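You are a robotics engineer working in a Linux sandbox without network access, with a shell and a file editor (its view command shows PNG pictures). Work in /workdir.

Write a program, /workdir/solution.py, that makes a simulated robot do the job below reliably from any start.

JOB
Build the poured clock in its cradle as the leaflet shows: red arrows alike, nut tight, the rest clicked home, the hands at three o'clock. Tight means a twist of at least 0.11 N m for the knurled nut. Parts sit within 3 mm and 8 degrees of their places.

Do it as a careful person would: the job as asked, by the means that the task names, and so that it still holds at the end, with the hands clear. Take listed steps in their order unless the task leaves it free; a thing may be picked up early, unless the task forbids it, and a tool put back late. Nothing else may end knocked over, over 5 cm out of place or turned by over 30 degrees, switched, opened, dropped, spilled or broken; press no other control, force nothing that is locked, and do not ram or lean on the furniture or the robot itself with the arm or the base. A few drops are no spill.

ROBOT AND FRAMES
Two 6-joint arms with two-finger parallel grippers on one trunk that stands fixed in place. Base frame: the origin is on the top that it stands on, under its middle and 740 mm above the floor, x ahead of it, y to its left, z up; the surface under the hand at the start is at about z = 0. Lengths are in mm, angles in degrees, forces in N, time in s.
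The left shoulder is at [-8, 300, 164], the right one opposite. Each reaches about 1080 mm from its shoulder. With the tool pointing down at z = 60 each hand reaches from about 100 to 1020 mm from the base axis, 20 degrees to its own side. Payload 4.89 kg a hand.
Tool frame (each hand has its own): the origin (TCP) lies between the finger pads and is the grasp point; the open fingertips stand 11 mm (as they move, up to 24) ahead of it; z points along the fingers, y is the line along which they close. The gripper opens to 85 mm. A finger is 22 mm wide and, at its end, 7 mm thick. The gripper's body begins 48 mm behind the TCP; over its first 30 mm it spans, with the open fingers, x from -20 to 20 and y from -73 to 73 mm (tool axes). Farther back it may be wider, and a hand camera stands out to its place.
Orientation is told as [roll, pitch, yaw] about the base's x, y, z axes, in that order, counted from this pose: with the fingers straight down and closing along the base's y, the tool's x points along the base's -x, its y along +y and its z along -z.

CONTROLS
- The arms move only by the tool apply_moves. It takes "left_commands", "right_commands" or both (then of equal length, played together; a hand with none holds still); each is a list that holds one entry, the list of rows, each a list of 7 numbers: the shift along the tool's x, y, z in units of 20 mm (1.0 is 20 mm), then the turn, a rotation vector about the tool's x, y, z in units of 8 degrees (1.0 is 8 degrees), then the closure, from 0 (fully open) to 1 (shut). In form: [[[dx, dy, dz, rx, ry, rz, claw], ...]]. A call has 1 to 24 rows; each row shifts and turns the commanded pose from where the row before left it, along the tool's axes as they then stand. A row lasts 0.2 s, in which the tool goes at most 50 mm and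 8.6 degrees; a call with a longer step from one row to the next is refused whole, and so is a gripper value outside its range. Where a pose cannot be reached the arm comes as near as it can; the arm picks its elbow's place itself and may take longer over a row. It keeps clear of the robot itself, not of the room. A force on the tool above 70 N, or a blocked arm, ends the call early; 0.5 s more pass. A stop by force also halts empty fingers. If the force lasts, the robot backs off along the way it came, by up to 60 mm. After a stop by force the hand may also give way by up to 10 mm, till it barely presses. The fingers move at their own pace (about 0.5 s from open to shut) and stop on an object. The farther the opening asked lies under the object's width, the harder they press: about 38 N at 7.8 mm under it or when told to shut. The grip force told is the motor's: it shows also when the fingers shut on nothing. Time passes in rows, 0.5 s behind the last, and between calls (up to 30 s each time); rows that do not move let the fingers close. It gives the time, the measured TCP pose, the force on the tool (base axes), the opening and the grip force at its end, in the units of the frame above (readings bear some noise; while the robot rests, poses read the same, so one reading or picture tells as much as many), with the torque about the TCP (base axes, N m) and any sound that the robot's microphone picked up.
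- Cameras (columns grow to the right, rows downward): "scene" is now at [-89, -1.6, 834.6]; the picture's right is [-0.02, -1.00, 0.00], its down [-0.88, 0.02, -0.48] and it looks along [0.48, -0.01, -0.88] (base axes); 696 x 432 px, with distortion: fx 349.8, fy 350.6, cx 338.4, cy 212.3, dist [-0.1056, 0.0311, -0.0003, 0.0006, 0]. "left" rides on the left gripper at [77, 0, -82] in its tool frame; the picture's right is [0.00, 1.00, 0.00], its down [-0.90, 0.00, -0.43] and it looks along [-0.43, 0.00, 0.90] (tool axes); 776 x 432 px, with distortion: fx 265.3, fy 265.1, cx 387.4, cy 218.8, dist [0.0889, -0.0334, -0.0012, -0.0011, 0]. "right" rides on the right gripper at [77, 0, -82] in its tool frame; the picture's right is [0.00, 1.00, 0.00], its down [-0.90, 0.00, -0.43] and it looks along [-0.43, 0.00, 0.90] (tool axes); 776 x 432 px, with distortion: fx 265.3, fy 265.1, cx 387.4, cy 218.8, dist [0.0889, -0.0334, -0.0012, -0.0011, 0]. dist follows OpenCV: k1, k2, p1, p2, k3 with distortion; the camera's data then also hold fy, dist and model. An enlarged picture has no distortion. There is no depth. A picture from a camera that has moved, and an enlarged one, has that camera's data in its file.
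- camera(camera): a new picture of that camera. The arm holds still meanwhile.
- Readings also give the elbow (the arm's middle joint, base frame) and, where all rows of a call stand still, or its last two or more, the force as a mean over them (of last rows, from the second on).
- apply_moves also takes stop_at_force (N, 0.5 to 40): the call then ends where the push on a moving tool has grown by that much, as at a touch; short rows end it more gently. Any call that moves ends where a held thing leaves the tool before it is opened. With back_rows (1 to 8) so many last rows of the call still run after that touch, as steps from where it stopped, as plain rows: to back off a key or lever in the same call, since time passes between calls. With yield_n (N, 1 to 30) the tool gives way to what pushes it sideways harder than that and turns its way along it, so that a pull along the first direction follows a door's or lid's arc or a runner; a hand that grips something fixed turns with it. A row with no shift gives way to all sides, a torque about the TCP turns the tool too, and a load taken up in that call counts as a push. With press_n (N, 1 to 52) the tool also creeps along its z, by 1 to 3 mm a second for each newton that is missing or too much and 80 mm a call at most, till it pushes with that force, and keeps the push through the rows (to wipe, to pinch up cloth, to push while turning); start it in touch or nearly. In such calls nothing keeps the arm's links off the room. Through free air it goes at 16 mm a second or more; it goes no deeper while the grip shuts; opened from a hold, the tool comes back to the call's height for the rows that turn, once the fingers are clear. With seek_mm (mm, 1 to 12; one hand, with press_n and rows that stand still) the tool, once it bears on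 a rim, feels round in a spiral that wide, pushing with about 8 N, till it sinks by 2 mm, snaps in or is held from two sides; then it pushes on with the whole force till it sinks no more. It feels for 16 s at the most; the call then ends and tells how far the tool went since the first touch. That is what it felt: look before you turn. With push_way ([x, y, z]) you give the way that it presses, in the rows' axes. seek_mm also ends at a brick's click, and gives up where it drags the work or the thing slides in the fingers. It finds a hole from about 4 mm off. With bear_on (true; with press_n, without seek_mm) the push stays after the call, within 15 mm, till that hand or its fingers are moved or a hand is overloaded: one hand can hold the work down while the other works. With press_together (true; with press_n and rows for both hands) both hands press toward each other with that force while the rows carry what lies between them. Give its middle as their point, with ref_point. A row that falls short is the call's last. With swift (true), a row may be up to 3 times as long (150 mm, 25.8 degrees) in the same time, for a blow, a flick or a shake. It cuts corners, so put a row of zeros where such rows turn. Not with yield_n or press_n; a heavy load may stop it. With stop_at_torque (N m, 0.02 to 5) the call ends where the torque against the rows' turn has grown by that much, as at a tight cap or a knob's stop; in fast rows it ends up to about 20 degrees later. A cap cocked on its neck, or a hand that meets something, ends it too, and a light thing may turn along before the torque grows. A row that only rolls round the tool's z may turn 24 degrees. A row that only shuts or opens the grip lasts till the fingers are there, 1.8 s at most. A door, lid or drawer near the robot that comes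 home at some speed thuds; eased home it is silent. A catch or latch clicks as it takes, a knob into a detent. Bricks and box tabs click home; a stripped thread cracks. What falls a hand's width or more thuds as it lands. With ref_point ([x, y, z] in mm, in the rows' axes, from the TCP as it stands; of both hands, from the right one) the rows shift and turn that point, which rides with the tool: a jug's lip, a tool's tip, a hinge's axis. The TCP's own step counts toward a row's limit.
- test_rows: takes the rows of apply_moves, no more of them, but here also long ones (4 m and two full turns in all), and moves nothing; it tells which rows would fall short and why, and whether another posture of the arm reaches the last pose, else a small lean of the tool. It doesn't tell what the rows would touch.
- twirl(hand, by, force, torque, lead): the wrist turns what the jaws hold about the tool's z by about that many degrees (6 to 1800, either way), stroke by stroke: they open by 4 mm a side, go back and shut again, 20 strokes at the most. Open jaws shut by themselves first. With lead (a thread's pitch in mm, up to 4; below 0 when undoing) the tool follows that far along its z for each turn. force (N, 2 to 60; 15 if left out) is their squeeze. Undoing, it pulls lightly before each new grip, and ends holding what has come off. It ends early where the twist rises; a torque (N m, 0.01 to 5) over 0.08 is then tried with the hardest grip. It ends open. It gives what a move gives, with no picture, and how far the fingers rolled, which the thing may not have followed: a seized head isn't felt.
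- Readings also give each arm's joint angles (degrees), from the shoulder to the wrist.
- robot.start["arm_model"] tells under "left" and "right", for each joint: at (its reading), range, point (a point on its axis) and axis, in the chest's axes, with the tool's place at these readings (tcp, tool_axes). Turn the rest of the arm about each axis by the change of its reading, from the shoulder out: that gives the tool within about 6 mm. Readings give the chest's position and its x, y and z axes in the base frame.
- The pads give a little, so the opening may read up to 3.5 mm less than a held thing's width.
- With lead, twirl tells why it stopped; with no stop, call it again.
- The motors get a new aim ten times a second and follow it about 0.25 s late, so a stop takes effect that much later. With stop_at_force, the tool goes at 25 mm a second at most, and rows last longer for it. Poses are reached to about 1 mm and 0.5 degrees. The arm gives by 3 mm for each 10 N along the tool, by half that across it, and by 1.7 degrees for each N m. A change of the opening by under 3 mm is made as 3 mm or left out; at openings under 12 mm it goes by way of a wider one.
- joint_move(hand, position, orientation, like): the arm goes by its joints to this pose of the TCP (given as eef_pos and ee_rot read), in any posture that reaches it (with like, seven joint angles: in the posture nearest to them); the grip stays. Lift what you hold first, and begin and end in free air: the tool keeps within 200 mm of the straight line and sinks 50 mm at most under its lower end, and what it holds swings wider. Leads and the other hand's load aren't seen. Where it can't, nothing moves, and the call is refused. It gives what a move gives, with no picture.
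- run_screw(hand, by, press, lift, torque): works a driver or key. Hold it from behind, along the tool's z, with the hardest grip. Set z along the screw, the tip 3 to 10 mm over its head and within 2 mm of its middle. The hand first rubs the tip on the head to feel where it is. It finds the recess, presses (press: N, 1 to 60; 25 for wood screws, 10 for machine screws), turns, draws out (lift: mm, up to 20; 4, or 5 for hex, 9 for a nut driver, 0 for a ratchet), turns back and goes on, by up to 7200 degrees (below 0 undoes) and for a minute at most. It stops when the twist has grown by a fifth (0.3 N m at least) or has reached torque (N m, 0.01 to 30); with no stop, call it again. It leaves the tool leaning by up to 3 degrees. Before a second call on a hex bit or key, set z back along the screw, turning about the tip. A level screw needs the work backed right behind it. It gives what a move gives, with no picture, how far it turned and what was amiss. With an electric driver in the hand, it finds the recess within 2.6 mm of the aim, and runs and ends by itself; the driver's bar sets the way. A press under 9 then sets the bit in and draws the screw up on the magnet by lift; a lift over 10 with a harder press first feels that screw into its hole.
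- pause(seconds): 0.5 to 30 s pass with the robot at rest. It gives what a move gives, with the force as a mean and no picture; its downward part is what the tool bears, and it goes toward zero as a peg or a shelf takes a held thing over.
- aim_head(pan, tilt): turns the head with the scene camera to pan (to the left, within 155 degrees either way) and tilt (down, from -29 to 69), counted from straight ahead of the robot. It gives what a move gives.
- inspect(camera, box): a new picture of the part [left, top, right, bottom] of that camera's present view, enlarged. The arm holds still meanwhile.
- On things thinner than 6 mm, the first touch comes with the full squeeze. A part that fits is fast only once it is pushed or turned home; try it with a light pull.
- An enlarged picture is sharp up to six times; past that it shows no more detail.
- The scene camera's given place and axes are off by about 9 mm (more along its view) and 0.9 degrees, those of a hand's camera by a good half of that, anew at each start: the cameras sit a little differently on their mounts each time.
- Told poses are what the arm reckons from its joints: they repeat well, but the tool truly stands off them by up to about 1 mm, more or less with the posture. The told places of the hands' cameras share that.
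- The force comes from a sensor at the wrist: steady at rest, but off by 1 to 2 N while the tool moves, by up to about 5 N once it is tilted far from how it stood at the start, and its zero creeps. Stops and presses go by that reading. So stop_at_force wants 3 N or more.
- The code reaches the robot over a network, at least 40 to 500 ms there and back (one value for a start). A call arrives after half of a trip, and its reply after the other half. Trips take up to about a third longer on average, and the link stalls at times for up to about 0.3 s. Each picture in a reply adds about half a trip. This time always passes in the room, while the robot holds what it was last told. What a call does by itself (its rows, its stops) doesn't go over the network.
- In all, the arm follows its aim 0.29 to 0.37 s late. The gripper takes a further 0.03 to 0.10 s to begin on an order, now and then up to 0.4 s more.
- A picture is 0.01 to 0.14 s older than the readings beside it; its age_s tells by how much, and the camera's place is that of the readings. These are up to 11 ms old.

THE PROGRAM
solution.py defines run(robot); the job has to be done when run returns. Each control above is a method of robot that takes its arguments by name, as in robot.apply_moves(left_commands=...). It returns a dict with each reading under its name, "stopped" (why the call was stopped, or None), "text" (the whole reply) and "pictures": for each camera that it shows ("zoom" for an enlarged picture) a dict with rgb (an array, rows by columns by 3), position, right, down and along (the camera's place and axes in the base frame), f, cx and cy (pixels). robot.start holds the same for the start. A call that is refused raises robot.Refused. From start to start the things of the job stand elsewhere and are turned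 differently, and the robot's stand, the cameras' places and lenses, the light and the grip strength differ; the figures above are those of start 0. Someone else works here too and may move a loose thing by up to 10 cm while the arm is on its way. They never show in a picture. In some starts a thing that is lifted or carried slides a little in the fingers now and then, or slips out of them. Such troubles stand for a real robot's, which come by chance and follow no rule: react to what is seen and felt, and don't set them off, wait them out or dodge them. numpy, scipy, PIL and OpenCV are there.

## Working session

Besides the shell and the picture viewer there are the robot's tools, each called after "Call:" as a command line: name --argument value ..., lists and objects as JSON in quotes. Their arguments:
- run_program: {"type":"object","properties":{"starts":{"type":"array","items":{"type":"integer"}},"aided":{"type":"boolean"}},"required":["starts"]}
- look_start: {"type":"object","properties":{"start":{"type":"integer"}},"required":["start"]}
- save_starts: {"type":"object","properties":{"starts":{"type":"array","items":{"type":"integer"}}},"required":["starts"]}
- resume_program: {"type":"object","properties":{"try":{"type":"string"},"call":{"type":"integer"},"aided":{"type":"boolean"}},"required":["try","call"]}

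Start 0 reads:
time_s: 0.0
left_eef_pos: [561.1, -16.4, 316.1]
left_ee_rot: [0.0, 0.0, 0.0]
left_force: [0.0, 0.0, 0.0]
left_wrist_torque: [0.0, 0.0, 0.0]
left_finger_gap: 85.2
left_finger_force: 0.1
left_joint angles: [29.4, 21.9, 0.0, 68.1, 90.0, 90.0, 29.4]
left_elbow: [195.0, 336.0, 558.0]
right_eef_pos: [452.0, -507.3, 279.3]
right_ee_rot: [-0.1, -0.1, 0.1]
right_force: [0.0, 0.0, 0.0]
right_wrist_torque: [0.0, 0.0, 0.0]
right_finger_gap: 85.2
right_finger_force: 0.0
right_joint angles: [-32.0, -15.0, 0.0, 112.8, 98.0, 90.0, -32.1]
right_elbow: [-29.8, -356.0, 574.9]
chest position: [-0.1, -0.2, 163.8]
chest axes: [[1.0, -0.0002, 0.0], [0.0002, 1.0, 0.0], [0.0, 0.0, 1.0]]
head pan, tilt: [-1.3, 61.5]
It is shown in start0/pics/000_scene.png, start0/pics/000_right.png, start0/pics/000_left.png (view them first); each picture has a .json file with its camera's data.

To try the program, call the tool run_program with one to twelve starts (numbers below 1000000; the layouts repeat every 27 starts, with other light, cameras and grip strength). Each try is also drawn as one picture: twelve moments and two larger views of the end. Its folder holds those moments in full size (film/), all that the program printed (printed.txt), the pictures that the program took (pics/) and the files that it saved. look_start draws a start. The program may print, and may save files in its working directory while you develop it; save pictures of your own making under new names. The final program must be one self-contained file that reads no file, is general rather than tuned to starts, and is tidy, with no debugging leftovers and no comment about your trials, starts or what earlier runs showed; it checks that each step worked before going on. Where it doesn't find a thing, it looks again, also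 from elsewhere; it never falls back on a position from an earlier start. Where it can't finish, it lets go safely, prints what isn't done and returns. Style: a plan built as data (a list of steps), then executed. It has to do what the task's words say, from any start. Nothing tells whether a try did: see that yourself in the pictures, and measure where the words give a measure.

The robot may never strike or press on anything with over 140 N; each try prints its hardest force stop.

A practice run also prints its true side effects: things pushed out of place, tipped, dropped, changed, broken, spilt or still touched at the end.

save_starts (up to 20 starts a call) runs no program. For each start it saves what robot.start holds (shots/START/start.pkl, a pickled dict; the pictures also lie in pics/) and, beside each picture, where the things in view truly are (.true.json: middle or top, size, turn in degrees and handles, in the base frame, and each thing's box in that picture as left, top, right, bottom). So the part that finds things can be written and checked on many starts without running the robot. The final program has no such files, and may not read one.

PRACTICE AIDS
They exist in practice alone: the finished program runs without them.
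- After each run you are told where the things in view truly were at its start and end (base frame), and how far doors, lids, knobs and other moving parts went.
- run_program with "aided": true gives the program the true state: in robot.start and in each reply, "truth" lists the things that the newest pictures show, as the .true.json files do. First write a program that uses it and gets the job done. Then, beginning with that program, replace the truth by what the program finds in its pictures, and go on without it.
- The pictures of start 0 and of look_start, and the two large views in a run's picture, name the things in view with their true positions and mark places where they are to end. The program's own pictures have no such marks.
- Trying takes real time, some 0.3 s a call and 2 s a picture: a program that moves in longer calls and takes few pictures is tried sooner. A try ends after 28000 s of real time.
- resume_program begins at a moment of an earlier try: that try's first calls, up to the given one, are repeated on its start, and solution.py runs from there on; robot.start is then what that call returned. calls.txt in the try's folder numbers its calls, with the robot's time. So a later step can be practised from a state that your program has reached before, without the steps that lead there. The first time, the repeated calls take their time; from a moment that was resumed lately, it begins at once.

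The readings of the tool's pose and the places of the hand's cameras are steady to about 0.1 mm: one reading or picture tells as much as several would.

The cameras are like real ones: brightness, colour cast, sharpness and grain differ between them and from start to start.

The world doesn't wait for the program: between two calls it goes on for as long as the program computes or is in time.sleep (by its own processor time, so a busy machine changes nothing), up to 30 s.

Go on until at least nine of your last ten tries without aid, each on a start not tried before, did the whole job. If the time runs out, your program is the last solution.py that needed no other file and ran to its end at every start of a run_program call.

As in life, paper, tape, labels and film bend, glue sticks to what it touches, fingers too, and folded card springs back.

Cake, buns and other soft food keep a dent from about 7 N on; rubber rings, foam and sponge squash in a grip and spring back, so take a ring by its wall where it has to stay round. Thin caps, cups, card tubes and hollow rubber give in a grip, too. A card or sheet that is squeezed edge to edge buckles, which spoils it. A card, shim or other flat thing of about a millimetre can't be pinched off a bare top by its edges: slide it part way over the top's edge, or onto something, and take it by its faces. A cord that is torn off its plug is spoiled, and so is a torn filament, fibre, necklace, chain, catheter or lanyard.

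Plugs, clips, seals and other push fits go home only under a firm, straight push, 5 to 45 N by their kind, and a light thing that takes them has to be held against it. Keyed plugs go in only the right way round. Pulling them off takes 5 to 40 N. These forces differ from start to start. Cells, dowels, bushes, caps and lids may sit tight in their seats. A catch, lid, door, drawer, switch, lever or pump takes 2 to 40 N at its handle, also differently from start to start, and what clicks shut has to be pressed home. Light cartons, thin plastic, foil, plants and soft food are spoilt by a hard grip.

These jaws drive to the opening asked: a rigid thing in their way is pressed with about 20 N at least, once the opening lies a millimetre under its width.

```bash
cd /workdir; ls -laR . | head -50; cat start0/pics/*.json; nproc; free -g; python3 -c "import cv2, scipy, numpy; print(cv2.__version__, scipy.__version__, numpy.__version__)"
```

```text
.:
total 16
drwxr-xr-x  4 agent agent 4096 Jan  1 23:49 .
drwxr-xr-x 22 root  root  4096 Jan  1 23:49 ..
drwxr-xr-x  2 agent agent 4096 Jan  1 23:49 pics
drwxr-xr-x  3 agent agent 4096 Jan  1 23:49 start0

./pics:
total 8
drwxr-xr-x 2 agent agent 4096 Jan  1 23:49 .
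drwxr-xr-x 4 agent agent 4096 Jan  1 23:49 ..

./start0:
total 12
drwxr-xr-x 3 agent agent 4096 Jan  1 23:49 .
drwxr-xr-x 4 agent agent 4096 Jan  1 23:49 ..
drwxr-xr-x 2 agent agent 4096 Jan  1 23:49 pics

./start0/pics:
total 1320
drwxr-xr-x 2 agent agent   4096 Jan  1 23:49 .
drwxr-xr-x 3 agent agent   4096 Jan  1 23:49 ..
-rw-r--r-- 1 agent agent    272 Jan  1  1970 000_left.json
-rw-r--r-- 1 agent agent 503410 Jan  1  1970 000_left.png
-rw-r--r-- 1 agent agent    275 Jan  1  1970 000_right.json
-rw-r--r-- 1 agent agent 413209 Jan  1  1970 000_right.png
-rw-r--r-- 1 agent agent    273 Jan  1  1970 000_scene.json
-rw-r--r-- 1 agent agent 409673 Jan  1  1970 000_scene.png
{"position": [483.5, -17.4, 396.9], "right": [-0.0008, 1.0, 0.0008], "down": [0.9027, 0.0003, 0.4302], "along": [0.4302, 0.0011, -0.9027], "f": 265.3, "cx": 387.4, "cy": 218.8, "fy": 265.1, "dist": [0.0889, -0.0334, -0.0012, -0.0011, 0], "model": "radial", "age_s": 0.022}{"position": [374.9, -507.5, 361.9], "right": [-0.0018, 1.0, -0.0013], "down": [0.9017, 0.0023, 0.4323], "along": [0.4323, -0.0004, -0.9017], "f": 265.3, "cx": 387.4, "cy": 218.8, "fy": 265.1, "dist": [0.0889, -0.0334, -0.0012, -0.0011, 0], "model": "radial", "age_s": 0.043}{"position": [-89.0, -1.6, 834.6], "right": [-0.0226, -0.9997, 0.0], "down": [-0.8786, 0.0198, -0.4771], "along": [0.477, -0.0108, -0.8788], "f": 349.8, "cx": 338.4, "cy": 212.3, "fy": 350.6, "dist": [-0.1056, 0.0311, -0.0003, 0.0006, 0], "model": "radial", "age_s": 0.024}2
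               total        used        free      shared  buff/cache   available
Mem:               3           0           3           0           0           3
Swap:              0           0           0
4.12.0 1.16.1 2.3.5
```

View /workdir/start0/pics/000_scene.png

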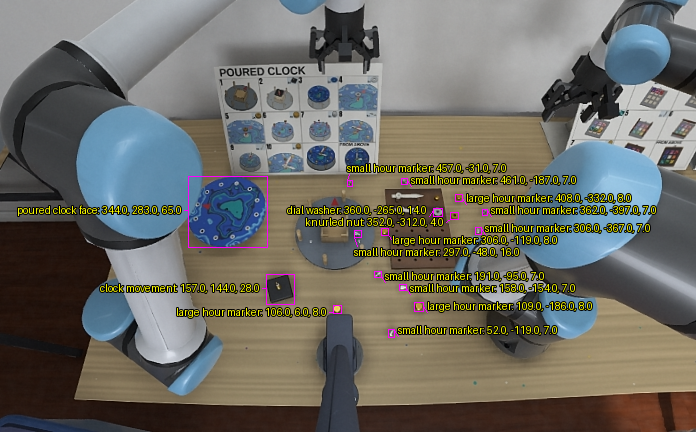

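View /workdir/start0/pics/000_left.png

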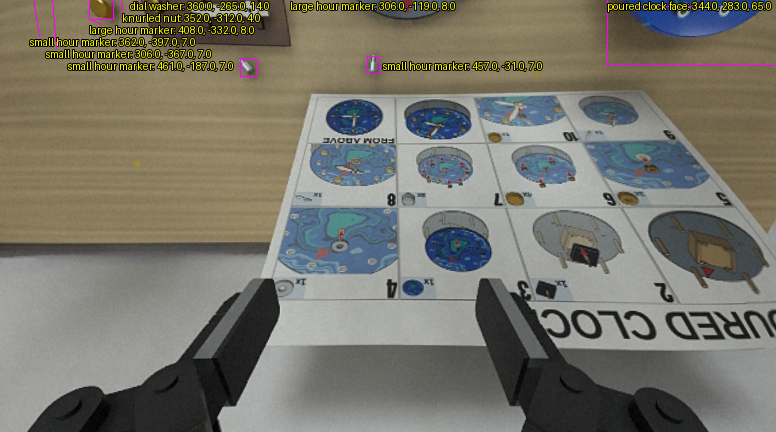

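View /workdir/start0/pics/000_right.png

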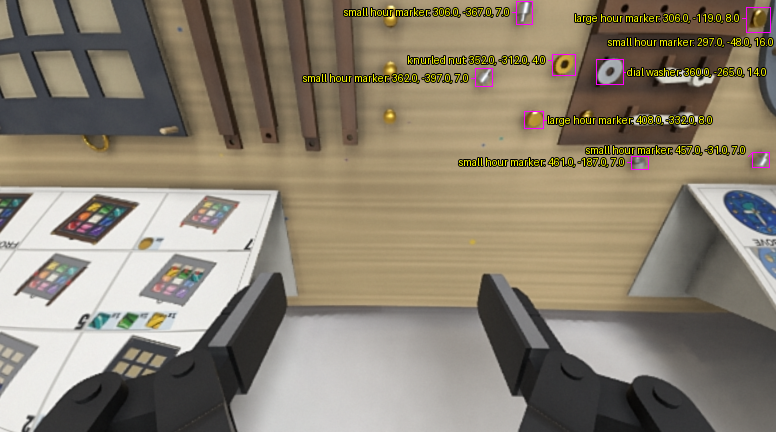

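Call:
save_starts --starts '[0,1,2,3,4,5,6,7,8,9,10,11,12,13]'

```text
shots/0: start.pkl, pics/000_scene.true.json, pics/000_right.true.json, pics/000_left.true.json
shots/1: start.pkl, pics/000_scene.true.json, pics/000_right.true.json, pics/000_left.true.json
shots/2: start.pkl, pics/000_scene.true.json, pics/000_right.true.json, pics/000_left.true.json
shots/3: start.pkl, pics/000_scene.true.json, pics/000_right.true.json, pics/000_left.true.json
shots/4: start.pkl, pics/000_scene.true.json, pics/000_right.true.json, pics/000_left.true.json
shots/5: start.pkl, pics/000_scene.true.json, pics/000_right.true.json, pics/000_left.true.json
shots/6: start.pkl, pics/000_scene.true.json, pics/000_right.true.json, pics/000_left.true.json
shots/7: start.pkl, pics/000_scene.true.json, pics/000_right.true.json, pics/000_left.true.json
shots/8: start.pkl, pics/000_scene.true.json, pics/000_right.true.json, pics/000_left.true.json
shots/9: start.pkl, pics/000_scene.true.json, pics/000_right.true.json, pics/000_left.true.json
shots/10: start.pkl, pics/000_scene.true.json, pics/000_right.true.json, pics/000_left.true.json
shots/11: start.pkl, pics/000_scene.true.json, pics/000_right.true.json, pics/000_left.true.json
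shots/12: start.pkl, pics/000_scene.true.json, pics/000_right.true.json, pics/000_left.true.json
shots/13: start.pkl, pics/000_scene.true.json, pics/000_right.true.json, pics/000_left.true.json
```

Call:
save_starts --starts '[14,15,16,17,18,19,20,21,22,23,24,25,26]'

```text
shots/14: start.pkl, pics/000_scene.true.json, pics/000_right.true.json, pics/000_left.true.json
shots/15: start.pkl, pics/000_scene.true.json, pics/000_right.true.json, pics/000_left.true.json
shots/16: start.pkl, pics/000_scene.true.json, pics/000_right.true.json, pics/000_left.true.json
shots/17: start.pkl, pics/000_scene.true.json, pics/000_right.true.json, pics/000_left.true.json
shots/18: start.pkl, pics/000_scene.true.json, pics/000_right.true.json, pics/000_left.true.json
shots/19: start.pkl, pics/000_scene.true.json, pics/000_right.true.json, pics/000_left.true.json
shots/20: start.pkl, pics/000_scene.true.json, pics/000_right.true.json, pics/000_left.true.json
shots/21: start.pkl, pics/000_scene.true.json, pics/000_right.true.json, pics/000_left.true.json
shots/22: start.pkl, pics/000_scene.true.json, pics/000_right.true.json, pics/000_left.true.json
shots/23: start.pkl, pics/000_scene.true.json, pics/000_right.true.json, pics/000_left.true.json
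shots/24: start.pkl, pics/000_scene.true.json, pics/000_right.true.json, pics/000_left.true.json
shots/25: start.pkl, pics/000_scene.true.json, pics/000_right.true.json, pics/000_left.true.json
shots/26: start.pkl, pics/000_scene.true.json, pics/000_right.true.json, pics/000_left.true.json
```

```bash
cd /workdir; cat shots/0/pics/000_scene.true.json; echo; python3 -c "
import pickle
s=pickle.load(open('shots/0/start.pkl','rb'))
for k,v in s.items():
    if k=='pictures':
        for c,p in v.items():
            print(c,{a:(b.shape if a=='rgb' else b) for a,b in p.items()})
    else: print(k,repr(v))
"
```

```text
{"time_s": 0.0, "things": [{"name": "clock movement", "centre": [157.0, 144.0, 28.0], "size": [56.0, 56.0, 56.0], "yaw": -74.0, "tilt": 0, "foot_top_z": [0.0, 57.0], "box": [266, 274, 294, 304]}, {"name": "poured clock face", "centre": [344.0, 283.0, 65.0], "size": [200.0, 200.0, 9.0], "yaw": -11.0, "tilt": 0, "foot_top_z": [60.0, 69.0], "box": [188, 176, 267, 247]}, {"name": "dial washer", "centre": [360.0, -265.0, 14.0], "size": [24.0, 24.0, 3.0], "yaw": -90.0, "tilt": 0, "foot_top_z": [12.0, 15.0], "box": [433, 208, 442, 216]}, {"name": "knurled nut", "centre": [352.0, -312.0, 4.0], "size": [20.0, 20.0, 8.0], "yaw": -61.0, "tilt": 0, "foot_top_z": [0.0, 8.0], "box": [450, 212, 458, 219]}, {"name": "large hour marker", "centre": [408.0, -332.0, 8.0], "size": [18.0, 18.0, 16.0], "yaw": -133.0, "tilt": 0, "foot_top_z": [0.0, 17.0], "box": [455, 194, 462, 201]}, {"name": "large hour marker", "centre": [106.0, 6.0, 8.0], "size": [18.0, 18.0, 16.0], "yaw": 92.0, "tilt": 0, "foot_top_z": [0.0, 17.0], "box": [333, 305, 341, 313]}, {"name": "large hour marker", "centre": [109.0, -186.0, 8.0], "size": [18.0, 18.0, 16.0], "yaw": -10.0, "tilt": 0, "foot_top_z": [0.0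, 17.0], "box": [414, 302, 423, 311]}, {"name": "large hour marker", "centre": [306.0, -119.0, 8.0], "size": [18.0, 18.0, 16.0], "yaw": 106.0, "tilt": 0, "foot_top_z": [0.0, 17.0], "box": [381, 228, 388, 235]}, {"name": "small hour marker", "centre": [52.0, -119.0, 7.0], "size": [13.0, 13.0, 16.0], "yaw": -35.0, "tilt": 90, "foot_top_z": [0.0, 13.0], "box": [388, 329, 394, 337]}, {"name": "small hour marker", "centre": [297.0, -48.0, 16.0], "size": [13.0, 13.0, 16.0], "yaw": -110.0, "tilt": 90, "foot_top_z": [9.0, 22.0], "box": [354, 230, 361, 237]}, {"name": "small hour marker", "centre": [158.0, -154.0, 7.0], "size": [13.0, 13.0, 16.0], "yaw": -91.0, "tilt": 90, "foot_top_z": [0.0, 13.0], "box": [399, 284, 406, 290]}, {"name": "small hour marker", "centre": [191.0, -95.0, 7.0], "size": [13.0, 13.0, 16.0], "yaw": 126.0, "tilt": 90, "foot_top_z": [0.0, 13.0], "box": [374, 271, 381, 277]}, {"name": "small hour marker", "centre": [362.0, -397.0, 7.0], "size": [13.0, 13.0, 16.0], "yaw": 146.0, "tilt": 90, "foot_top_z": [0.0, 13.0], "box": [482, 209, 487, 215]}, {"name": "small hour marker", "centre": [461.0, -187.0, 7.0], "size": [13.0, 13.0, 16.0], "yaw": -142.0, "tilt": 90, "foot_top_z": [0.0, 13.0], "box": [401, 178, 407, 184]}, {"name": "small hour marker", "centre": [457.0, -31.0, 7.0], "size": [13.0, 13.0, 16.0], "yaw": 172.0, "tilt": 90, "foot_top_z": [0.0, 13.0], "box": [347, 180, 352, 186]}, {"name": "small hour marker", "centre": [306.0, -367.0, 7.0], "size": [13.0, 13.0, 16.0], "yaw": 0.0, "tilt": 90, "foot_top_z": [0.0, 13.0], "box": [475, 227, 481, 234]}]}
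stopped None
text 'time_s: 0.0\nleft_eef_pos: [561.1, -16.4, 316.1]\nleft_ee_rot: [0.0, 0.0, 0.0]\nleft_force: [0.0, 0.0, 0.0]\nleft_wrist_torque: [0.0, 0.0, 0.0]\nleft_finger_gap: 85.2\nleft_finger_force: 0.1\nleft_joint angles: [29.4, 21.9, 0.0, 68.1, 90.0, 90.0, 29.4]\nleft_elbow: [195.0, 336.0, 558.0]\nright_eef_pos: [452.0, -507.3, 279.3]\nright_ee_rot: [-0.1, -0.1, 0.1]\nright_force: [0.0, 0.0, 0.0]\nright_wrist_torque: [0.0, 0.0, 0.0]\nright_finger_gap: 85.2\nright_finger_force: 0.0\nright_joint angles: [-32.0, -15.0, 0.0, 112.8, 98.0, 90.0, -32.1]\nright_elbow: [-29.8, -356.0, 574.9]\nchest position: [-0.1, -0.2, 163.8]\nchest axes: [[1.0, -0.0002, 0.0], [0.0002, 1.0, 0.0], [0.0, 0.0, 1.0]]\nhead pan, tilt: [-1.3, 61.5]'
time_s 0.0
left_eef_pos [561.1, -16.4, 316.1]
left_ee_rot [0.0, 0.0, 0.0]
left_force [0.0, 0.0, 0.0]
left_wrist_torque [0.0, 0.0, 0.0]
left_finger_gap 85.2
left_finger_force 0.1
left_joint angles [29.4, 21.9, 0.0, 68.1, 90.0, 90.0, 29.4]
left_elbow [195.0, 336.0, 558.0]
right_eef_pos [452.0, -507.3, 279.3]
right_ee_rot [-0.1, -0.1, 0.1]
right_force [0.0, 0.0, 0.0]
right_wrist_torque [0.0, 0.0, 0.0]
right_finger_gap 85.2
right_finger_force 0.0
right_joint angles [-32.0, -15.0, 0.0, 112.8, 98.0, 90.0, -32.1]
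right_elbow [-29.8, -356.0, 574.9]
chest position [-0.1, -0.2, 163.8]
chest axes [[1.0, -0.0002, 0.0], [0.0002, 1.0, 0.0], [0.0, 0.0, 1.0]]
head pan, tilt [-1.3, 61.5]
scene {'position': array([-89. ,  -1.6, 834.6]), 'right': array([-0.0226, -0.9997,  0.    ]), 'down': array([-0.8786,  0.0198, -0.4771]), 'along': array([ 0.477 , -0.0108, -0.8788]), 'f': 349.8, 'cx': 338.4, 'cy': 212.3, 'fy': 350.6, 'dist': array([-0.1056,  0.0311, -0.0003,  0.0006,  0.    ]), 'model': 'radial', 'age_s': 0.024, 'rgb': (432, 696, 3)}
right {'position': array([ 374.9, -507.5,  361.9]), 'right': array([-0.0018,  1.    , -0.0013]), 'down': array([0.9017, 0.0023, 0.4323]), 'along': array([ 4.323e-01, -4.000e-04, -9.017e-01]), 'f': 265.3, 'cx': 387.4, 'cy': 218.8, 'fy': 265.1, 'dist': array([ 0.0889, -0.0334, -0.0012, -0.0011,  0.    ]), 'model': 'radial', 'age_s': 0.043, 'rgb': (432, 776, 3)}
left {'position': array([483.5, -17.4, 396.9]), 'right': array([-8.e-04,  1.e+00,  8.e-04]), 'down': array([9.027e-01, 3.000e-04, 4.302e-01]), 'along': array([ 0.4302,  0.0011, -0.9027]), 'f': 265.3, 'cx': 387.4, 'cy': 218.8, 'fy': 265.1, 'dist': array([ 0.0889, -0.0334, -0.0012, -0.0011,  0.    ]), 'model': 'radial', 'age_s': 0.022, 'rgb': (432, 776, 3)}
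arm_model {'left': {'at': [29.41, 21.92, 0.0, 68.09, 89.99, 90.0, 29.41], 'range': [[-170.0, 170.0], [-95.0, 112.0], [0.0, 0.0], [2.0, 164.0], [-66.0, 273.0], [-170.0, 170.0], [-175.0, 175.0]], 'point': [[60.0, 420.0, 0.0], [-7.8, 299.8, 0.0], [-7.8, 299.8, 0.0], [194.8, 336.0, 394.3], [536.3, 143.5, 394.2], [473.9, 32.8, 394.2], [561.0, -16.3, 294.2]], 'axis': [[0.0, 0.0, -1.0], [0.4911, 0.8711, 0.0], [0.0, 0.0, 0.0], [0.4911, 0.8711, 0.0], [-0.4911, -0.8711, 0.0], [0.8711, -0.4911, -0.0003], [0.0003, -0.0002, 1.0]], 'slides': [False, False, False, False, False, False, False], 'tcp': [560.9, -16.2, 152.2], 'tool_axes': [[-1.0, 0.0, 0.0003], [0.0, 1.0, 0.0002], [-0.0003, 0.0002, -1.0]]}, 'right': {'at': [-31.98, -15.03, 0.0, 112.84, 97.98, 90.05, -32.06], 'range': [[-170.0, 170.0], [-95.0, 112.0], [0.0, 0.0], [2.0, 164.0], [-66.0, 273.0], [-170.0, 170.0], [-175.0, 175.0]], 'point': [[60.0, -420.0, 0.0], [133.1, -302.9, 0.0], [133.1, -302.9, 0.0], [-29.8, -355.7, 410.5], [299.7, -561.4, 357.2], [366.9, -453.7, 357.2], [451.9, -506.9, 257.5]], 'axis': [[0.0, 0.0, 1.0], [0.5297, 0.8482, 0.0], [0.0, 0.0, 0.0], [0.5297, 0.8482, 0.0], [-0.5297, -0.8482, 0.0], [-0.8482, 0.5297, -0.0029], [0.002, -0.0023, -1.0]], 'slides': [False, False, False, False, False, False, False], 'tcp': [452.2, -507.2, 115.5], 'tool_axes': [[-1.0, -0.0013, -0.002], [-0.0013, 1.0, -0.0023], [0.002, -0.0023, -1.0]]}}
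```

```bash
cd /workdir; mkdir -p tmp; python3 -c "
import pickle, numpy as np, cv2
for g in range(5):
    ims=[]
    for s in range(g*6,min(27,g*6+6)):
        st=pickle.load(open(f'shots/{s}/start.pkl','rb'))
        im=st['pictures']['scene']['rgb'][:,:,::-1].copy()
        cv2.putText(im,str(s),(10,30),0,1,(0,0,255),2)
        ims.append(im)
    while len(ims)<6: ims.append(np.zeros_like(ims[0]))
    cv2.imwrite(f'tmp/m{g}.png',np.vstack([np.hstack(ims[i*2:i*2+2]) for i in range(3)]))
"
python3 -c "
import pickle, json
for s in range(27):
    st=pickle.load(open(f'/workdir/shots/{s}/start.pkl','rb'))
    T={}
    for c in ['scene','left','right']:
        for t in json.load(open(f'/workdir/shots/{s}/pics/000_{c}.true.json'))['things']:
            T[(t['name'],tuple(t['centre']))]=t
    print(s, st['left_eef_pos'],st['left_ee_rot'], st['right_eef_pos'],st['right_ee_rot'], st['head pan, tilt'], st['chest position'], len(T))
    print('   ',' | '.join(f\"{n.split()[-1] if 'marker' not in n else n[0].upper()} {c[0]:.0f},{c[1]:.0f},{c[2]:.0f} y{t['yaw']:.0f} t{t['tilt']}\" for (n,c),t in T.items() if 'marker' not in n))
"
```

```text
0 [561.1, -16.4, 316.1] [0.0, 0.0, 0.0] [452.0, -507.3, 279.3] [-0.1, -0.1, 0.1] [-1.3, 61.5] [-0.1, -0.2, 163.8] 16
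    movement 157,144,28 y-74 t0 | face 344,283,65 y-11 t0 | washer 360,-265,14 y-90 t0 | nut 352,-312,4 y-61 t0
1 [553.4, 406.3, 350.3] [0.1, 0.1, 0.0] [598.4, -174.2, 324.3] [0.0, 0.0, 0.0] [5.1, 62.2] [0.0, 0.1, 164.0] 16
    movement 214,264,28 y114 t0 | face 425,372,65 y-40 t0 | washer 410,-165,14 y-90 t0 | nut 188,-199,4 y172 t0 | hand 410,-80,15 y-90 t0
2 [473.0, 301.9, 301.2] [0.0, 0.0, 0.0] [537.0, -161.6, 316.1] [0.1, -0.1, 0.0] [4.5, 65.3] [-0.1, -0.1, 163.9] 16
    movement 249,197,28 y-91 t0 | face 316,359,65 y-62 t0 | washer 408,-221,13 y-86 t38 | nut 123,-130,4 y-92 t0 | hand 417,-137,15 y-89 t0 | hand 454,-142,15 y-176 t0 | cap 403,-274,5 y-74 t0 | block 316,359,30 y-112 t0
3 [547.5, 122.0, 325.3] [0.0, 0.0, 0.0] [618.8, -372.8, 351.8] [-0.1, 0.0, 0.0] [3.2, 62.4] [-0.0, -0.0, 163.9] 16
    movement 129,-44,28 y164 t0 | face 384,320,65 y-68 t0 | washer 360,-212,14 y-86 t0 | nut 316,-298,4 y13 t0 | hand 365,-134,15 y-86 t0 | hand 402,-163,15 y178 t10
4 [629.1, 340.6, 281.6] [0.0, 0.0, 0.0] [555.1, -80.8, 303.5] [0.1, -0.1, 0.0] [-3.0, 65.5] [0.0, 0.2, 164.0] 16
    movement 82,80,28 y33 t0 | face 345,291,65 y-64 t0 | washer 408,-221,12 y-93 t36 | nut 461,-285,4 y50 t0
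5 [538.7, 155.9, 288.1] [0.0, 0.0, 0.0] [572.3, -285.2, 356.8] [0.0, 0.0, 0.0] [-1.0, 64.2] [0.1, -0.2, 164.0] 16
    movement 208,44,28 y-91 t0 | face 321,261,65 y-60 t0 | washer 422,-320,12 y-102 t36 | nut 365,-475,4 y54 t0
6 [553.1, 93.1, 301.8] [0.0, 0.0, 0.0] [523.1, -377.0, 264.6] [-0.2, -0.1, 0.1] [6.8, 66.6] [0.1, -0.1, 164.1] 16
    movement 150,291,28 y39 t0 | face 360,304,65 y-34 t0 | washer 359,-201,10 y-90 t21 | nut 410,-312,4 y135 t0 | hand 360,-130,15 y-90 t0 | hand 410,-140,15 y180 t0 | cap 448,11,5 y172 t0 | leaflet 597,84,133 y-89 t0 | cap 404,-455,6 y-90 t0
7 [528.3, 191.5, 294.3] [-0.1, 0.1, 0.0] [519.3, -211.9, 364.6] [0.0, 0.0, 0.0] [6.4, 64.5] [-0.2, 0.3, 163.9] 16
    movement 127,189,28 y-58 t0 | face 408,224,65 y-63 t0 | washer 426,-266,12 y-98 t36 | nut 85,-190,4 y141 t0 | hand 410,-180,15 y-90 t0 | hand 460,-190,15 y180 t0
8 [502.5, 250.2, 359.0] [0.0, 0.0, 0.0] [526.8, -192.3, 279.0] [0.0, 0.0, 0.0] [8.0, 63.0] [-0.1, -0.1, 163.8] 16
    movement 202,54,28 y106 t0 | face 380,299,65 y-31 t0 | washer 428,-167,12 y-92 t32 | nut 410,-228,4 y-39 t0
9 [528.9, 187.2, 345.2] [0.0, 0.0, 0.0] [488.1, -363.2, 320.3] [0.0, 0.0, 0.1] [-2.6, 63.6] [0.0, 0.1, 163.9] 16
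    movement 136,210,28 y-15 t0 | face 395,228,65 y-13 t0 | washer 431,-272,10 y-107 t26 | nut 334,-448,4 y-160 t0
10 [631.5, 285.9, 289.3] [0.0, 0.0, 0.0] [535.4, -168.1, 348.5] [0.0, 0.0, 0.0] [-1.9, 63.6] [0.0, -0.1, 163.9] 16
    movement 248,195,28 y178 t0 | face 428,232,65 y-25 t0 | washer 425,-263,12 y-84 t34 | nut 269,-334,8 y-86 t0 | hand 410,-180,15 y-90 t0
11 [618.0, 325.7, 338.2] [0.0, 0.0, 0.0] [596.3, -221.2, 302.7] [0.0, 0.0, 0.0] [3.3, 63.4] [-0.1, 0.0, 163.9] 16
    movement 180,348,28 y155 t0 | face 381,339,65 y-38 t0 | washer 433,-164,10 y-99 t24 | nut 244,-126,4 y18 t0 | hand 410,-80,15 y-90 t0
12 [602.6, 144.4, 268.1] [0.0, -0.1, 0.0] [670.7, -390.8, 302.1] [-0.1, 0.0, 0.0] [7.6, 66.9] [-0.1, 0.0, 163.9] 16
    movement 166,155,28 y100 t0 | face 358,343,65 y-13 t0 | washer 354,-213,14 y-97 t0 | nut 48,-185,4 y-168 t0
13 [635.0, 339.6, 342.8] [0.0, 0.0, -0.1] [497.0, -260.2, 316.3] [0.1, 0.0, 0.0] [11.9, 64.3] [0.0, 0.0, 164.0] 16
    movement 86,214,28 y143 t0 | face 379,421,65 y-60 t0 | washer 382,-163,10 y-88 t25 | nut 78,-33,4 y102 t0
14 [614.7, 295.5, 291.6] [-0.1, 0.0, 0.0] [524.8, -198.1, 354.7] [0.0, 0.0, 0.0] [7.3, 64.8] [0.0, -0.0, 164.0] 16
    movement 226,23,28 y-124 t0 | face 351,333,65 y-56 t0 | washer 417,-162,14 y-74 t0 | nut 314,-260,8 y24 t0
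15 [557.5, 60.3, 342.4] [0.0, 0.0, 0.0] [658.6, -422.3, 302.6] [0.1, 0.2, 0.0] [17.2, 61.5] [0.1, -0.1, 164.1] 16
    movement 99,118,28 y110 t0 | face 299,334,65 y-66 t0 | washer 362,-215,14 y-94 t0 | nut 211,-290,8 y74 t0 | hand 364,-131,15 y-88 t0
16 [519.0, 508.6, 335.3] [0.0, 0.0, -0.1] [557.9, -59.0, 317.5] [0.1, 0.0, 0.0] [12.0, 63.0] [0.1, 0.0, 163.8] 16
    face 416,399,65 y-34 t0 | washer 430,-69,11 y-100 t29 | nut 466,-124,4 y-41 t0 | hand 410,20,15 y-90 t0
17 [561.1, 4.2, 302.5] [0.0, 0.0, 0.0] [551.5, -545.7, 292.7] [-0.1, 0.0, -0.1] [-2.6, 62.1] [0.1, 0.0, 163.8] 16
    movement 152,-57,28 y26 t0 | face 306,172,65 y-52 t0 | washer 433,-316,10 y-102 t24 | hand 399,-237,15 y-91 t0 | hand 460,-240,15 y180 t0 | cap 457,-393,5 y-78 t0 | leaflet 648,-27,133 y-92 t0 | cap 454,-555,6 y-90 t0
18 [605.2, 340.4, 285.2] [0.0, 0.0, 0.0] [541.2, -148.1, 354.9] [0.0, 0.0, 0.0] [4.7, 60.5] [0.1, -0.1, 164.1] 16
    movement 223,411,28 y-52 t0 | face 441,388,65 y-13 t0 | washer 424,-163,12 y-84 t36 | nut 200,-197,4 y88 t0 | hand 410,-80,15 y-90 t0
19 [529.5, 185.4, 364.6] [0.0, 0.0, 0.0] [602.6, -331.5, 284.3] [-0.1, -0.1, 0.0] [3.1, 66.5] [-0.1, -0.3, 164.1] 16
    movement 80,157,28 y-177 t0 | face 349,352,65 y-53 t0 | washer 366,-215,14 y-93 t0 | nut 65,-82,4 y-8 t0 | hand 358,-147,15 y-95 t0
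20 [535.6, 167.7, 362.1] [0.0, 0.1, -0.1] [625.4, -270.8, 304.1] [0.0, -0.1, 0.0] [7.5, 66.4] [0.0, 0.1, 164.0] 16
    movement 67,160,28 y7 t0 | face 321,253,65 y-18 t0 | washer 310,-265,14 y-90 t0 | nut 367,-373,4 y158 t0
21 [617.0, 429.3, 339.5] [0.0, 0.0, 0.0] [615.7, -138.8, 278.3] [0.0, 0.0, 0.0] [3.0, 63.5] [-0.0, -0.1, 164.0] 16
    movement 51,136,28 y85 t0 | face 328,351,65 y-14 t0 | washer 370,-215,14 y-94 t0 | nut 82,-183,4 y-155 t0 | hand 358,-135,15 y-83 t0
22 [628.4, 438.7, 317.2] [0.0, 0.0, -0.1] [546.7, -126.4, 303.2] [0.0, 0.0, 0.0] [18.8, 60.6] [0.1, 0.0, 164.0] 16
    movement 187,288,28 y135 t0 | face 396,519,65 y-41 t0 | washer 410,-65,14 y-90 t0 | nut 55,84,4 y112 t0
23 [502.0, 250.6, 341.3] [0.0, 0.0, 0.0] [526.0, -194.9, 320.0] [0.1, 0.0, -0.1] [8.9, 66.6] [-0.1, 0.2, 164.0] 16
    movement 177,191,28 y147 t0 | face 382,358,65 y-63 t0 | washer 366,-201,10 y-95 t21 | nut 308,-357,4 y96 t0
24 [556.4, 511.4, 352.4] [0.0, 0.0, 0.0] [555.6, -78.8, 290.7] [0.1, -0.1, -0.1] [-3.6, 64.4] [-0.0, -0.1, 163.9] 16
    movement 150,249,28 y171 t0 | face 399,266,65 y-50 t0 | washer 431,-213,11 y-89 t27 | nut 164,-252,4 y-154 t0
25 [528.2, 190.8, 300.3] [0.0, 0.0, 0.0] [603.8, -276.8, 265.4] [0.0, 0.1, 0.0] [2.8, 65.4] [-0.0, 0.1, 164.2] 16
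    movement 320,224,28 y89 t0 | face 316,336,65 y-24 t0 | washer 370,-212,14 y-81 t0 | nut 362,-350,4 y69 t0 | hand 359,-131,15 y-94 t0 | hand 410,-140,15 y180 t0 | leaflet 593,2,133 y-91 t0 | cap 404,-455,6 y-90 t0 | cap 356,-455,6 y-90 t0
26 [559.6, 386.2, 297.5] [0.0, 0.0, 0.0] [548.9, -117.6, 334.5] [0.0, 0.0, -0.1] [8.8, 65.1] [0.1, 0.2, 164.0] 16
    movement 365,306,28 y-9 t0 | face 380,410,65 y-35 t0 | washer 407,-171,13 y-93 t38 | nut 413,-259,4 y-164 t0
```

View /workdir/tmp/m0.png

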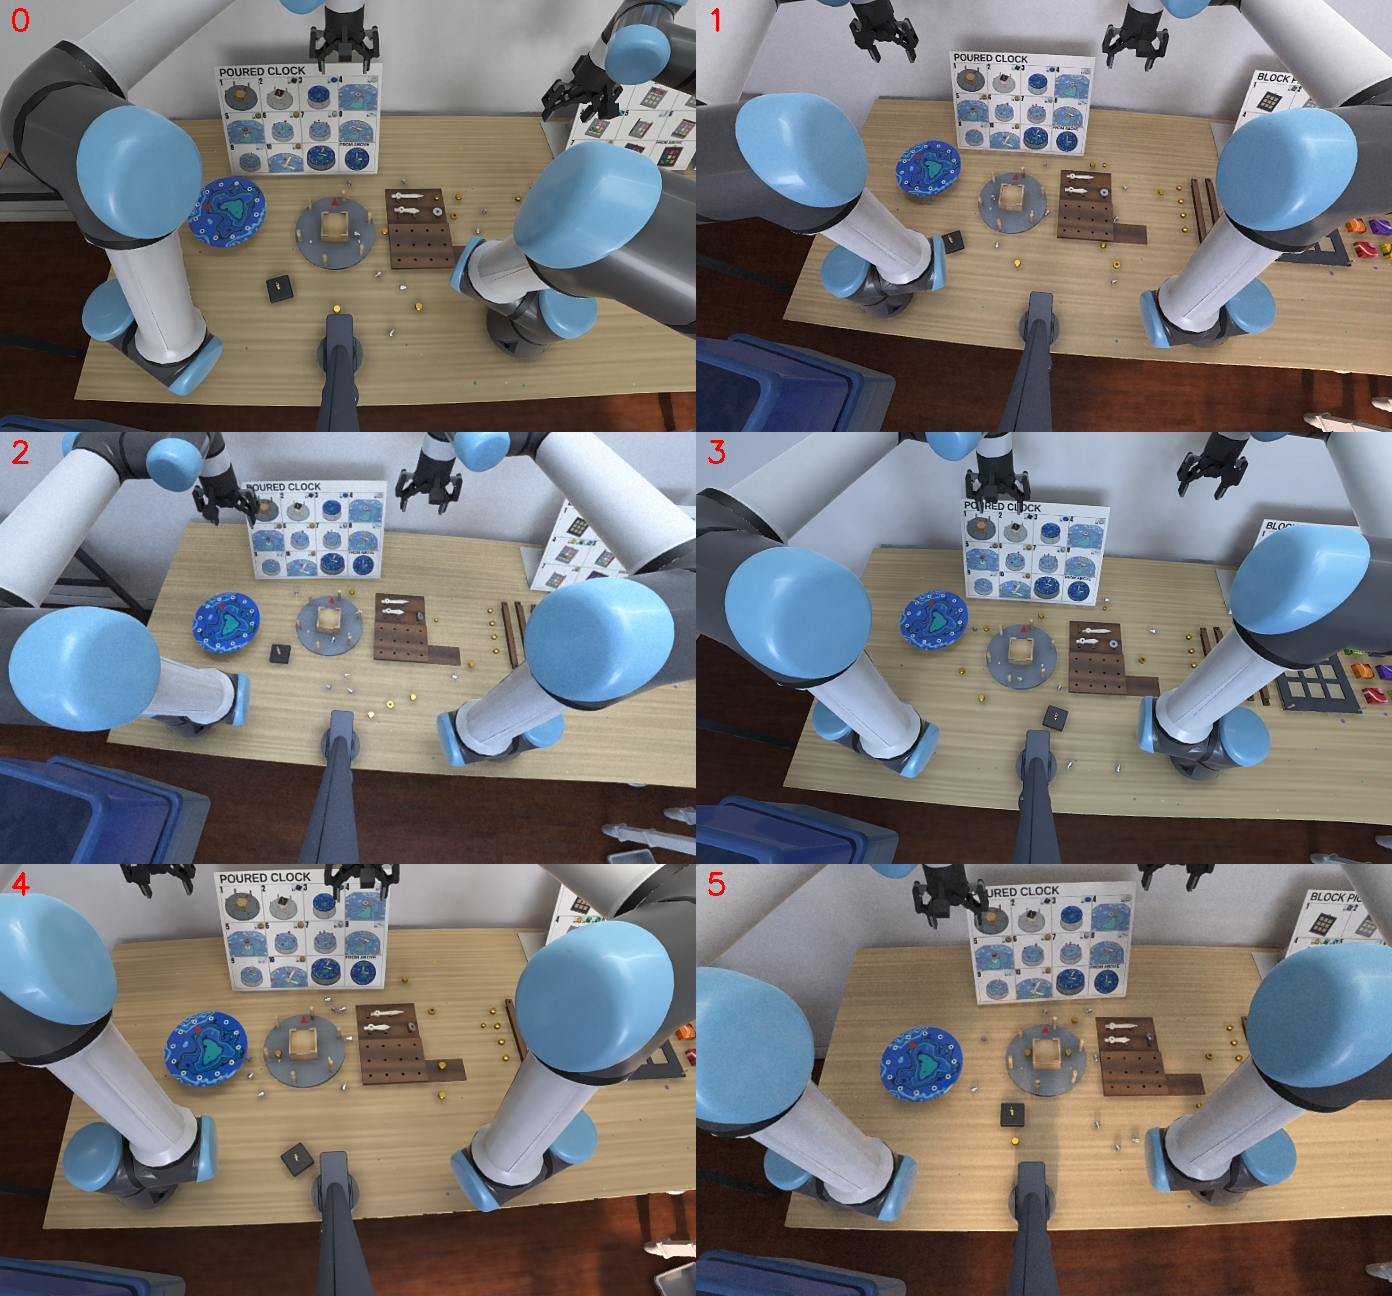

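```bash
cd /workdir; cat > solution.py <<'EOF'
import numpy as np, pickle, json
def run(robot):
    s=robot.start
    print(json.dumps(s.get('truth')))
    for r in range(3):
        for c in range(2):
            x0=205+c*85; y0=62+r*36
            z=robot.inspect(camera='scene',box=[x0,y0,x0+100,y0+50])
            print({k:(v.shape if k=='rgb' else v) for k,v in z['pictures']['zoom'].items()})
    print(z['text'])
    for b in ([285,185,385,280],[375,180,475,275],[180,170,280,255],[255,265,305,310]):
        z=robot.inspect(camera='scene',box=b)
    for b in ([270,80,530,220],[480,80,740,220],[270,190,530,330],[500,190,776,330]):
        z=robot.inspect(camera='left',box=b)
    print(z.keys())
EOF
```

```text
(no output)
```

Call:
run_program --starts '[0]' --aided true

```text
start 0: the program ran to its end; ended at 2 s after 14 calls; force stops 0; side effects: none; picture: runs/003_start0/film.png
truly, at the start (base frame, mm): clock movement middle [157.0, 144.0, 28.0], turned -74.0 degrees; poured clock face middle [344.0, 283.0, 65.0], turned -11.0 degrees; dial washer middle [360.0, -265.0, 14.0], turned -90.0 degrees; knurled nut middle [352.0, -312.0, 4.0], turned -61.0 degrees; large hour marker middle [408.0, -332.0, 8.0], turned -133.0 degrees; large hour marker middle [106.0, 6.0, 8.0], turned 92.0 degrees; large hour marker middle [109.0, -186.0, 8.0], turned -10.0 degrees; large hour marker middle [306.0, -119.0, 8.0], turned 106.0 degrees; small hour marker middle [52.0, -119.0, 7.0], turned -35.0 degrees; small hour marker middle [297.0, -48.0, 16.0], turned -110.0 degrees; small hour marker middle [158.0, -154.0, 7.0], turned -91.0 degrees; small hour marker middle [191.0, -95.0, 7.0], turned 126.0 degrees; small hour marker middle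 [362.0, -397.0, 7.0], turned 146.0 degrees; small hour marker middle [461.0, -187.0, 7.0], turned -142.0 degrees; small hour marker middle [457.0, -31.0, 7.0], turned 172.0 degrees; small hour marker middle [306.0, -367.0, 7.0], turned 0.0 degrees
truly, at the end (base frame, mm): clock movement middle [157.0, 144.0, 28.0], turned -74.0 degrees; poured clock face middle [344.0, 283.0, 65.0], turned -11.0 degrees; dial washer middle [360.0, -265.0, 14.0], turned -90.0 degrees; knurled nut middle [352.0, -312.0, 4.0], turned -61.0 degrees; large hour marker middle [408.0, -332.0, 8.0], turned -133.0 degrees; large hour marker middle [106.0, 6.0, 8.0], turned 92.0 degrees; large hour marker middle [109.0, -186.0, 8.0], turned -10.0 degrees; large hour marker middle [306.0, -119.0, 8.0], turned 106.0 degrees; small hour marker middle [52.0, -119.0, 7.0], turned -35.0 degrees; small hour marker middle [297.0, -48.0, 16.0], turned -110.0 degrees; small hour marker middle [158.0, -154.0, 7.0], turned -91.0 degrees; small hour marker middle [191.0, -95.0, 7.0], turned 126.0 degrees; small hour marker middle [362.0, -397.0, 7.0], turned 146.0 degrees; small hour marker middle [461.0, -187.0, 7.0], turned -142.0 degrees; small hour marker middle [457.0, -31.0, 7.0], turned 172.0 degrees; small hour marker middle [306.0, -367.0, 7.0], turned 0.0 degrees
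tre": [158.0, -154.0, 7.0], "size": [13.0, 13.0, 16.0], "yaw": -91.0, "tilt": 90, "foot_top_z": [0.0, 13.0]}, {"name": "small hour marker", "centre": [191.0, -95.0, 7.0], "size": [13.0, 13.0, 16.0], "yaw": 126.0, "tilt": 90, "foot_top_z": [0.0, 13.0]}, {"name": "small hour marker", "centre": [362.0, -397.0, 7.0], "size": [13.0, 13.0, 16.0], "yaw": 146.0, "tilt": 90, "foot_top_z": [0.0, 13.0]}, {"name": "small hour marker", "centre": [461.0, -187.0, 7.0], "size": [13.0, 13.0, 16.0], "yaw": -142.0, "tilt": 90, "foot_top_z": [0.0, 13.0]}, {"name": "small hour marker", "centre": [457.0, -31.0, 7.0], "size": [13.0, 13.0, 16.0], "yaw": 172.0, "tilt": 90, "foot_top_z": [0.0, 13.0]}, {"name": "small hour marker", "centre": [306.0, -367.0, 7.0], "size": [13.0, 13.0, 16.0], "yaw": 0.0, "tilt": 90, "foot_top_z": [0.0, 13.0]}]
{'position': array([-89. ,  -1.6, 834.6]), 'right': array([-0.0224, -0.9997,  0.    ]), 'down': array([-0.8786,  0.0197, -0.4771]), 'along': array([ 0.477 , -0.0107, -0.8788]), 'f': 2333.7, 'cx': 921.3, 'cy': 1071.4, 'age_s': 0.014, 'rgb': (434, 696, 3)}
{'position': array([-89. ,  -1.6, 834.6]), 'right': array([-0.0224, -0.9998,  0.    ]), 'down': array([-0.8786,  0.0196, -0.4772]), 'along': array([ 0.477 , -0.0107, -0.8788]), 'f': 2385.2, 'cx': 337.1, 'cy': 1083.2, 'age_s': 0.031, 'rgb': (434, 696, 3)}
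{'position': array([-89. ,  -1.6, 834.6]), 'right': array([-0.0224, -0.9997,  0.    ]), 'down': array([-0.8786,  0.0197, -0.4772]), 'along': array([ 0.477 , -0.0107, -0.8788]), 'f': 2354.0, 'cx': 922.0, 'cy': 827.8, 'age_s': 0.038, 'rgb': (434, 696, 3)}
{'position': array([-89. ,  -1.6, 834.6]), 'right': array([-0.0224, -0.9997,  0.    ]), 'down': array([-0.8786,  0.0197, -0.4772]), 'along': array([ 0.477 , -0.0107, -0.8788]), 'f': 2402.2, 'cx': 337.0, 'cy': 834.7, 'age_s': 0.021, 'rgb': (434, 696, 3)}
{'position': array([-89. ,  -1.6, 834.6]), 'right': array([-0.0224, -0.9997,  0.    ]), 'down': array([-0.8786,  0.0197, -0.4772]), 'along': array([ 0.477 , -0.0107, -0.8788]), 'f': 2368.5, 'cx': 922.2, 'cy': 582.7, 'age_s': 0.038, 'rgb': (434, 696, 3)}
{'position': array([-89. ,  -1.6, 834.6]), 'right': array([-0.0224, -0.9997,  0.    ]), 'down': array([-0.8786,  0.0197, -0.4772]), 'along': array([ 0.477 , -0.0107, -0.8788]), 'f': 2417.2, 'cx': 336.7, 'cy': 586.5, 'age_s': 0.022, 'rgb': (434, 696, 3)}
6.91 times; it has an f, cx and cy of its own
dict_keys(['stopped', 'text', '2.90 times; it has an f, cx and cy of its own', 'truth', 'pictures'])
```

```bash
cd /workdir; ls runs/003_start0 runs/003_start0/pics; cat runs/003_start0/calls.txt | head -5; python3 -c "
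import cv2,glob,numpy as np
f=sorted(glob.glob('runs/003_start0/pics/*zoom*.png'))
print(f)
ims=[cv2.imread(x) for x in f]
print([i.shape for i in ims])
cv2.imwrite('tmp/a.png',np.vstack([np.hstack(ims[i*2:i*2+2]) for i in range(3)]))
"
```

```text
runs/003_start0:
calls.txt
film
film.png
pics
printed.txt
solution.py

runs/003_start0/pics:
000_left.json
000_left.png
000_right.json
000_right.png
000_scene.json
000_scene.png
001_zoom.json
001_zoom.png
002_zoom.json
002_zoom.png
003_zoom.json
003_zoom.png
004_zoom.json
004_zoom.png
005_zoom.json
005_zoom.png
006_zoom.json
006_zoom.png
007_zoom.json
007_zoom.png
008_zoom.json
008_zoom.png
009_zoom.json
009_zoom.png
010_zoom.json
010_zoom.png
011_zoom.json
011_zoom.png
012_zoom.json
012_zoom.png
013_zoom.json
013_zoom.png
014_zoom.json
014_zoom.png
1 0.1 s inspect
2 0.2 s inspect
3 0.4 s inspect
4 0.5 s inspect
5 0.7 s inspect
['runs/003_start0/pics/001_zoom.png', 'runs/003_start0/pics/002_zoom.png', 'runs/003_start0/pics/003_zoom.png', 'runs/003_start0/pics/004_zoom.png', 'runs/003_start0/pics/005_zoom.png', 'runs/003_start0/pics/006_zoom.png', 'runs/003_start0/pics/007_zoom.png', 'runs/003_start0/pics/008_zoom.png', 'runs/003_start0/pics/009_zoom.png', 'runs/003_start0/pics/010_zoom.png', 'runs/003_start0/pics/011_zoom.png', 'runs/003_start0/pics/012_zoom.png', 'runs/003_start0/pics/013_zoom.png', 'runs/003_start0/pics/014_zoom.png']
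[(434, 696, 3), (434, 696, 3), (434, 696, 3), (434, 696, 3), (434, 696, 3), (434, 696, 3), (434, 696, 3), (434, 696, 3), (434, 696, 3), (434, 696, 3), (436, 776, 3), (436, 776, 3), (436, 776, 3), (436, 776, 3)]
```

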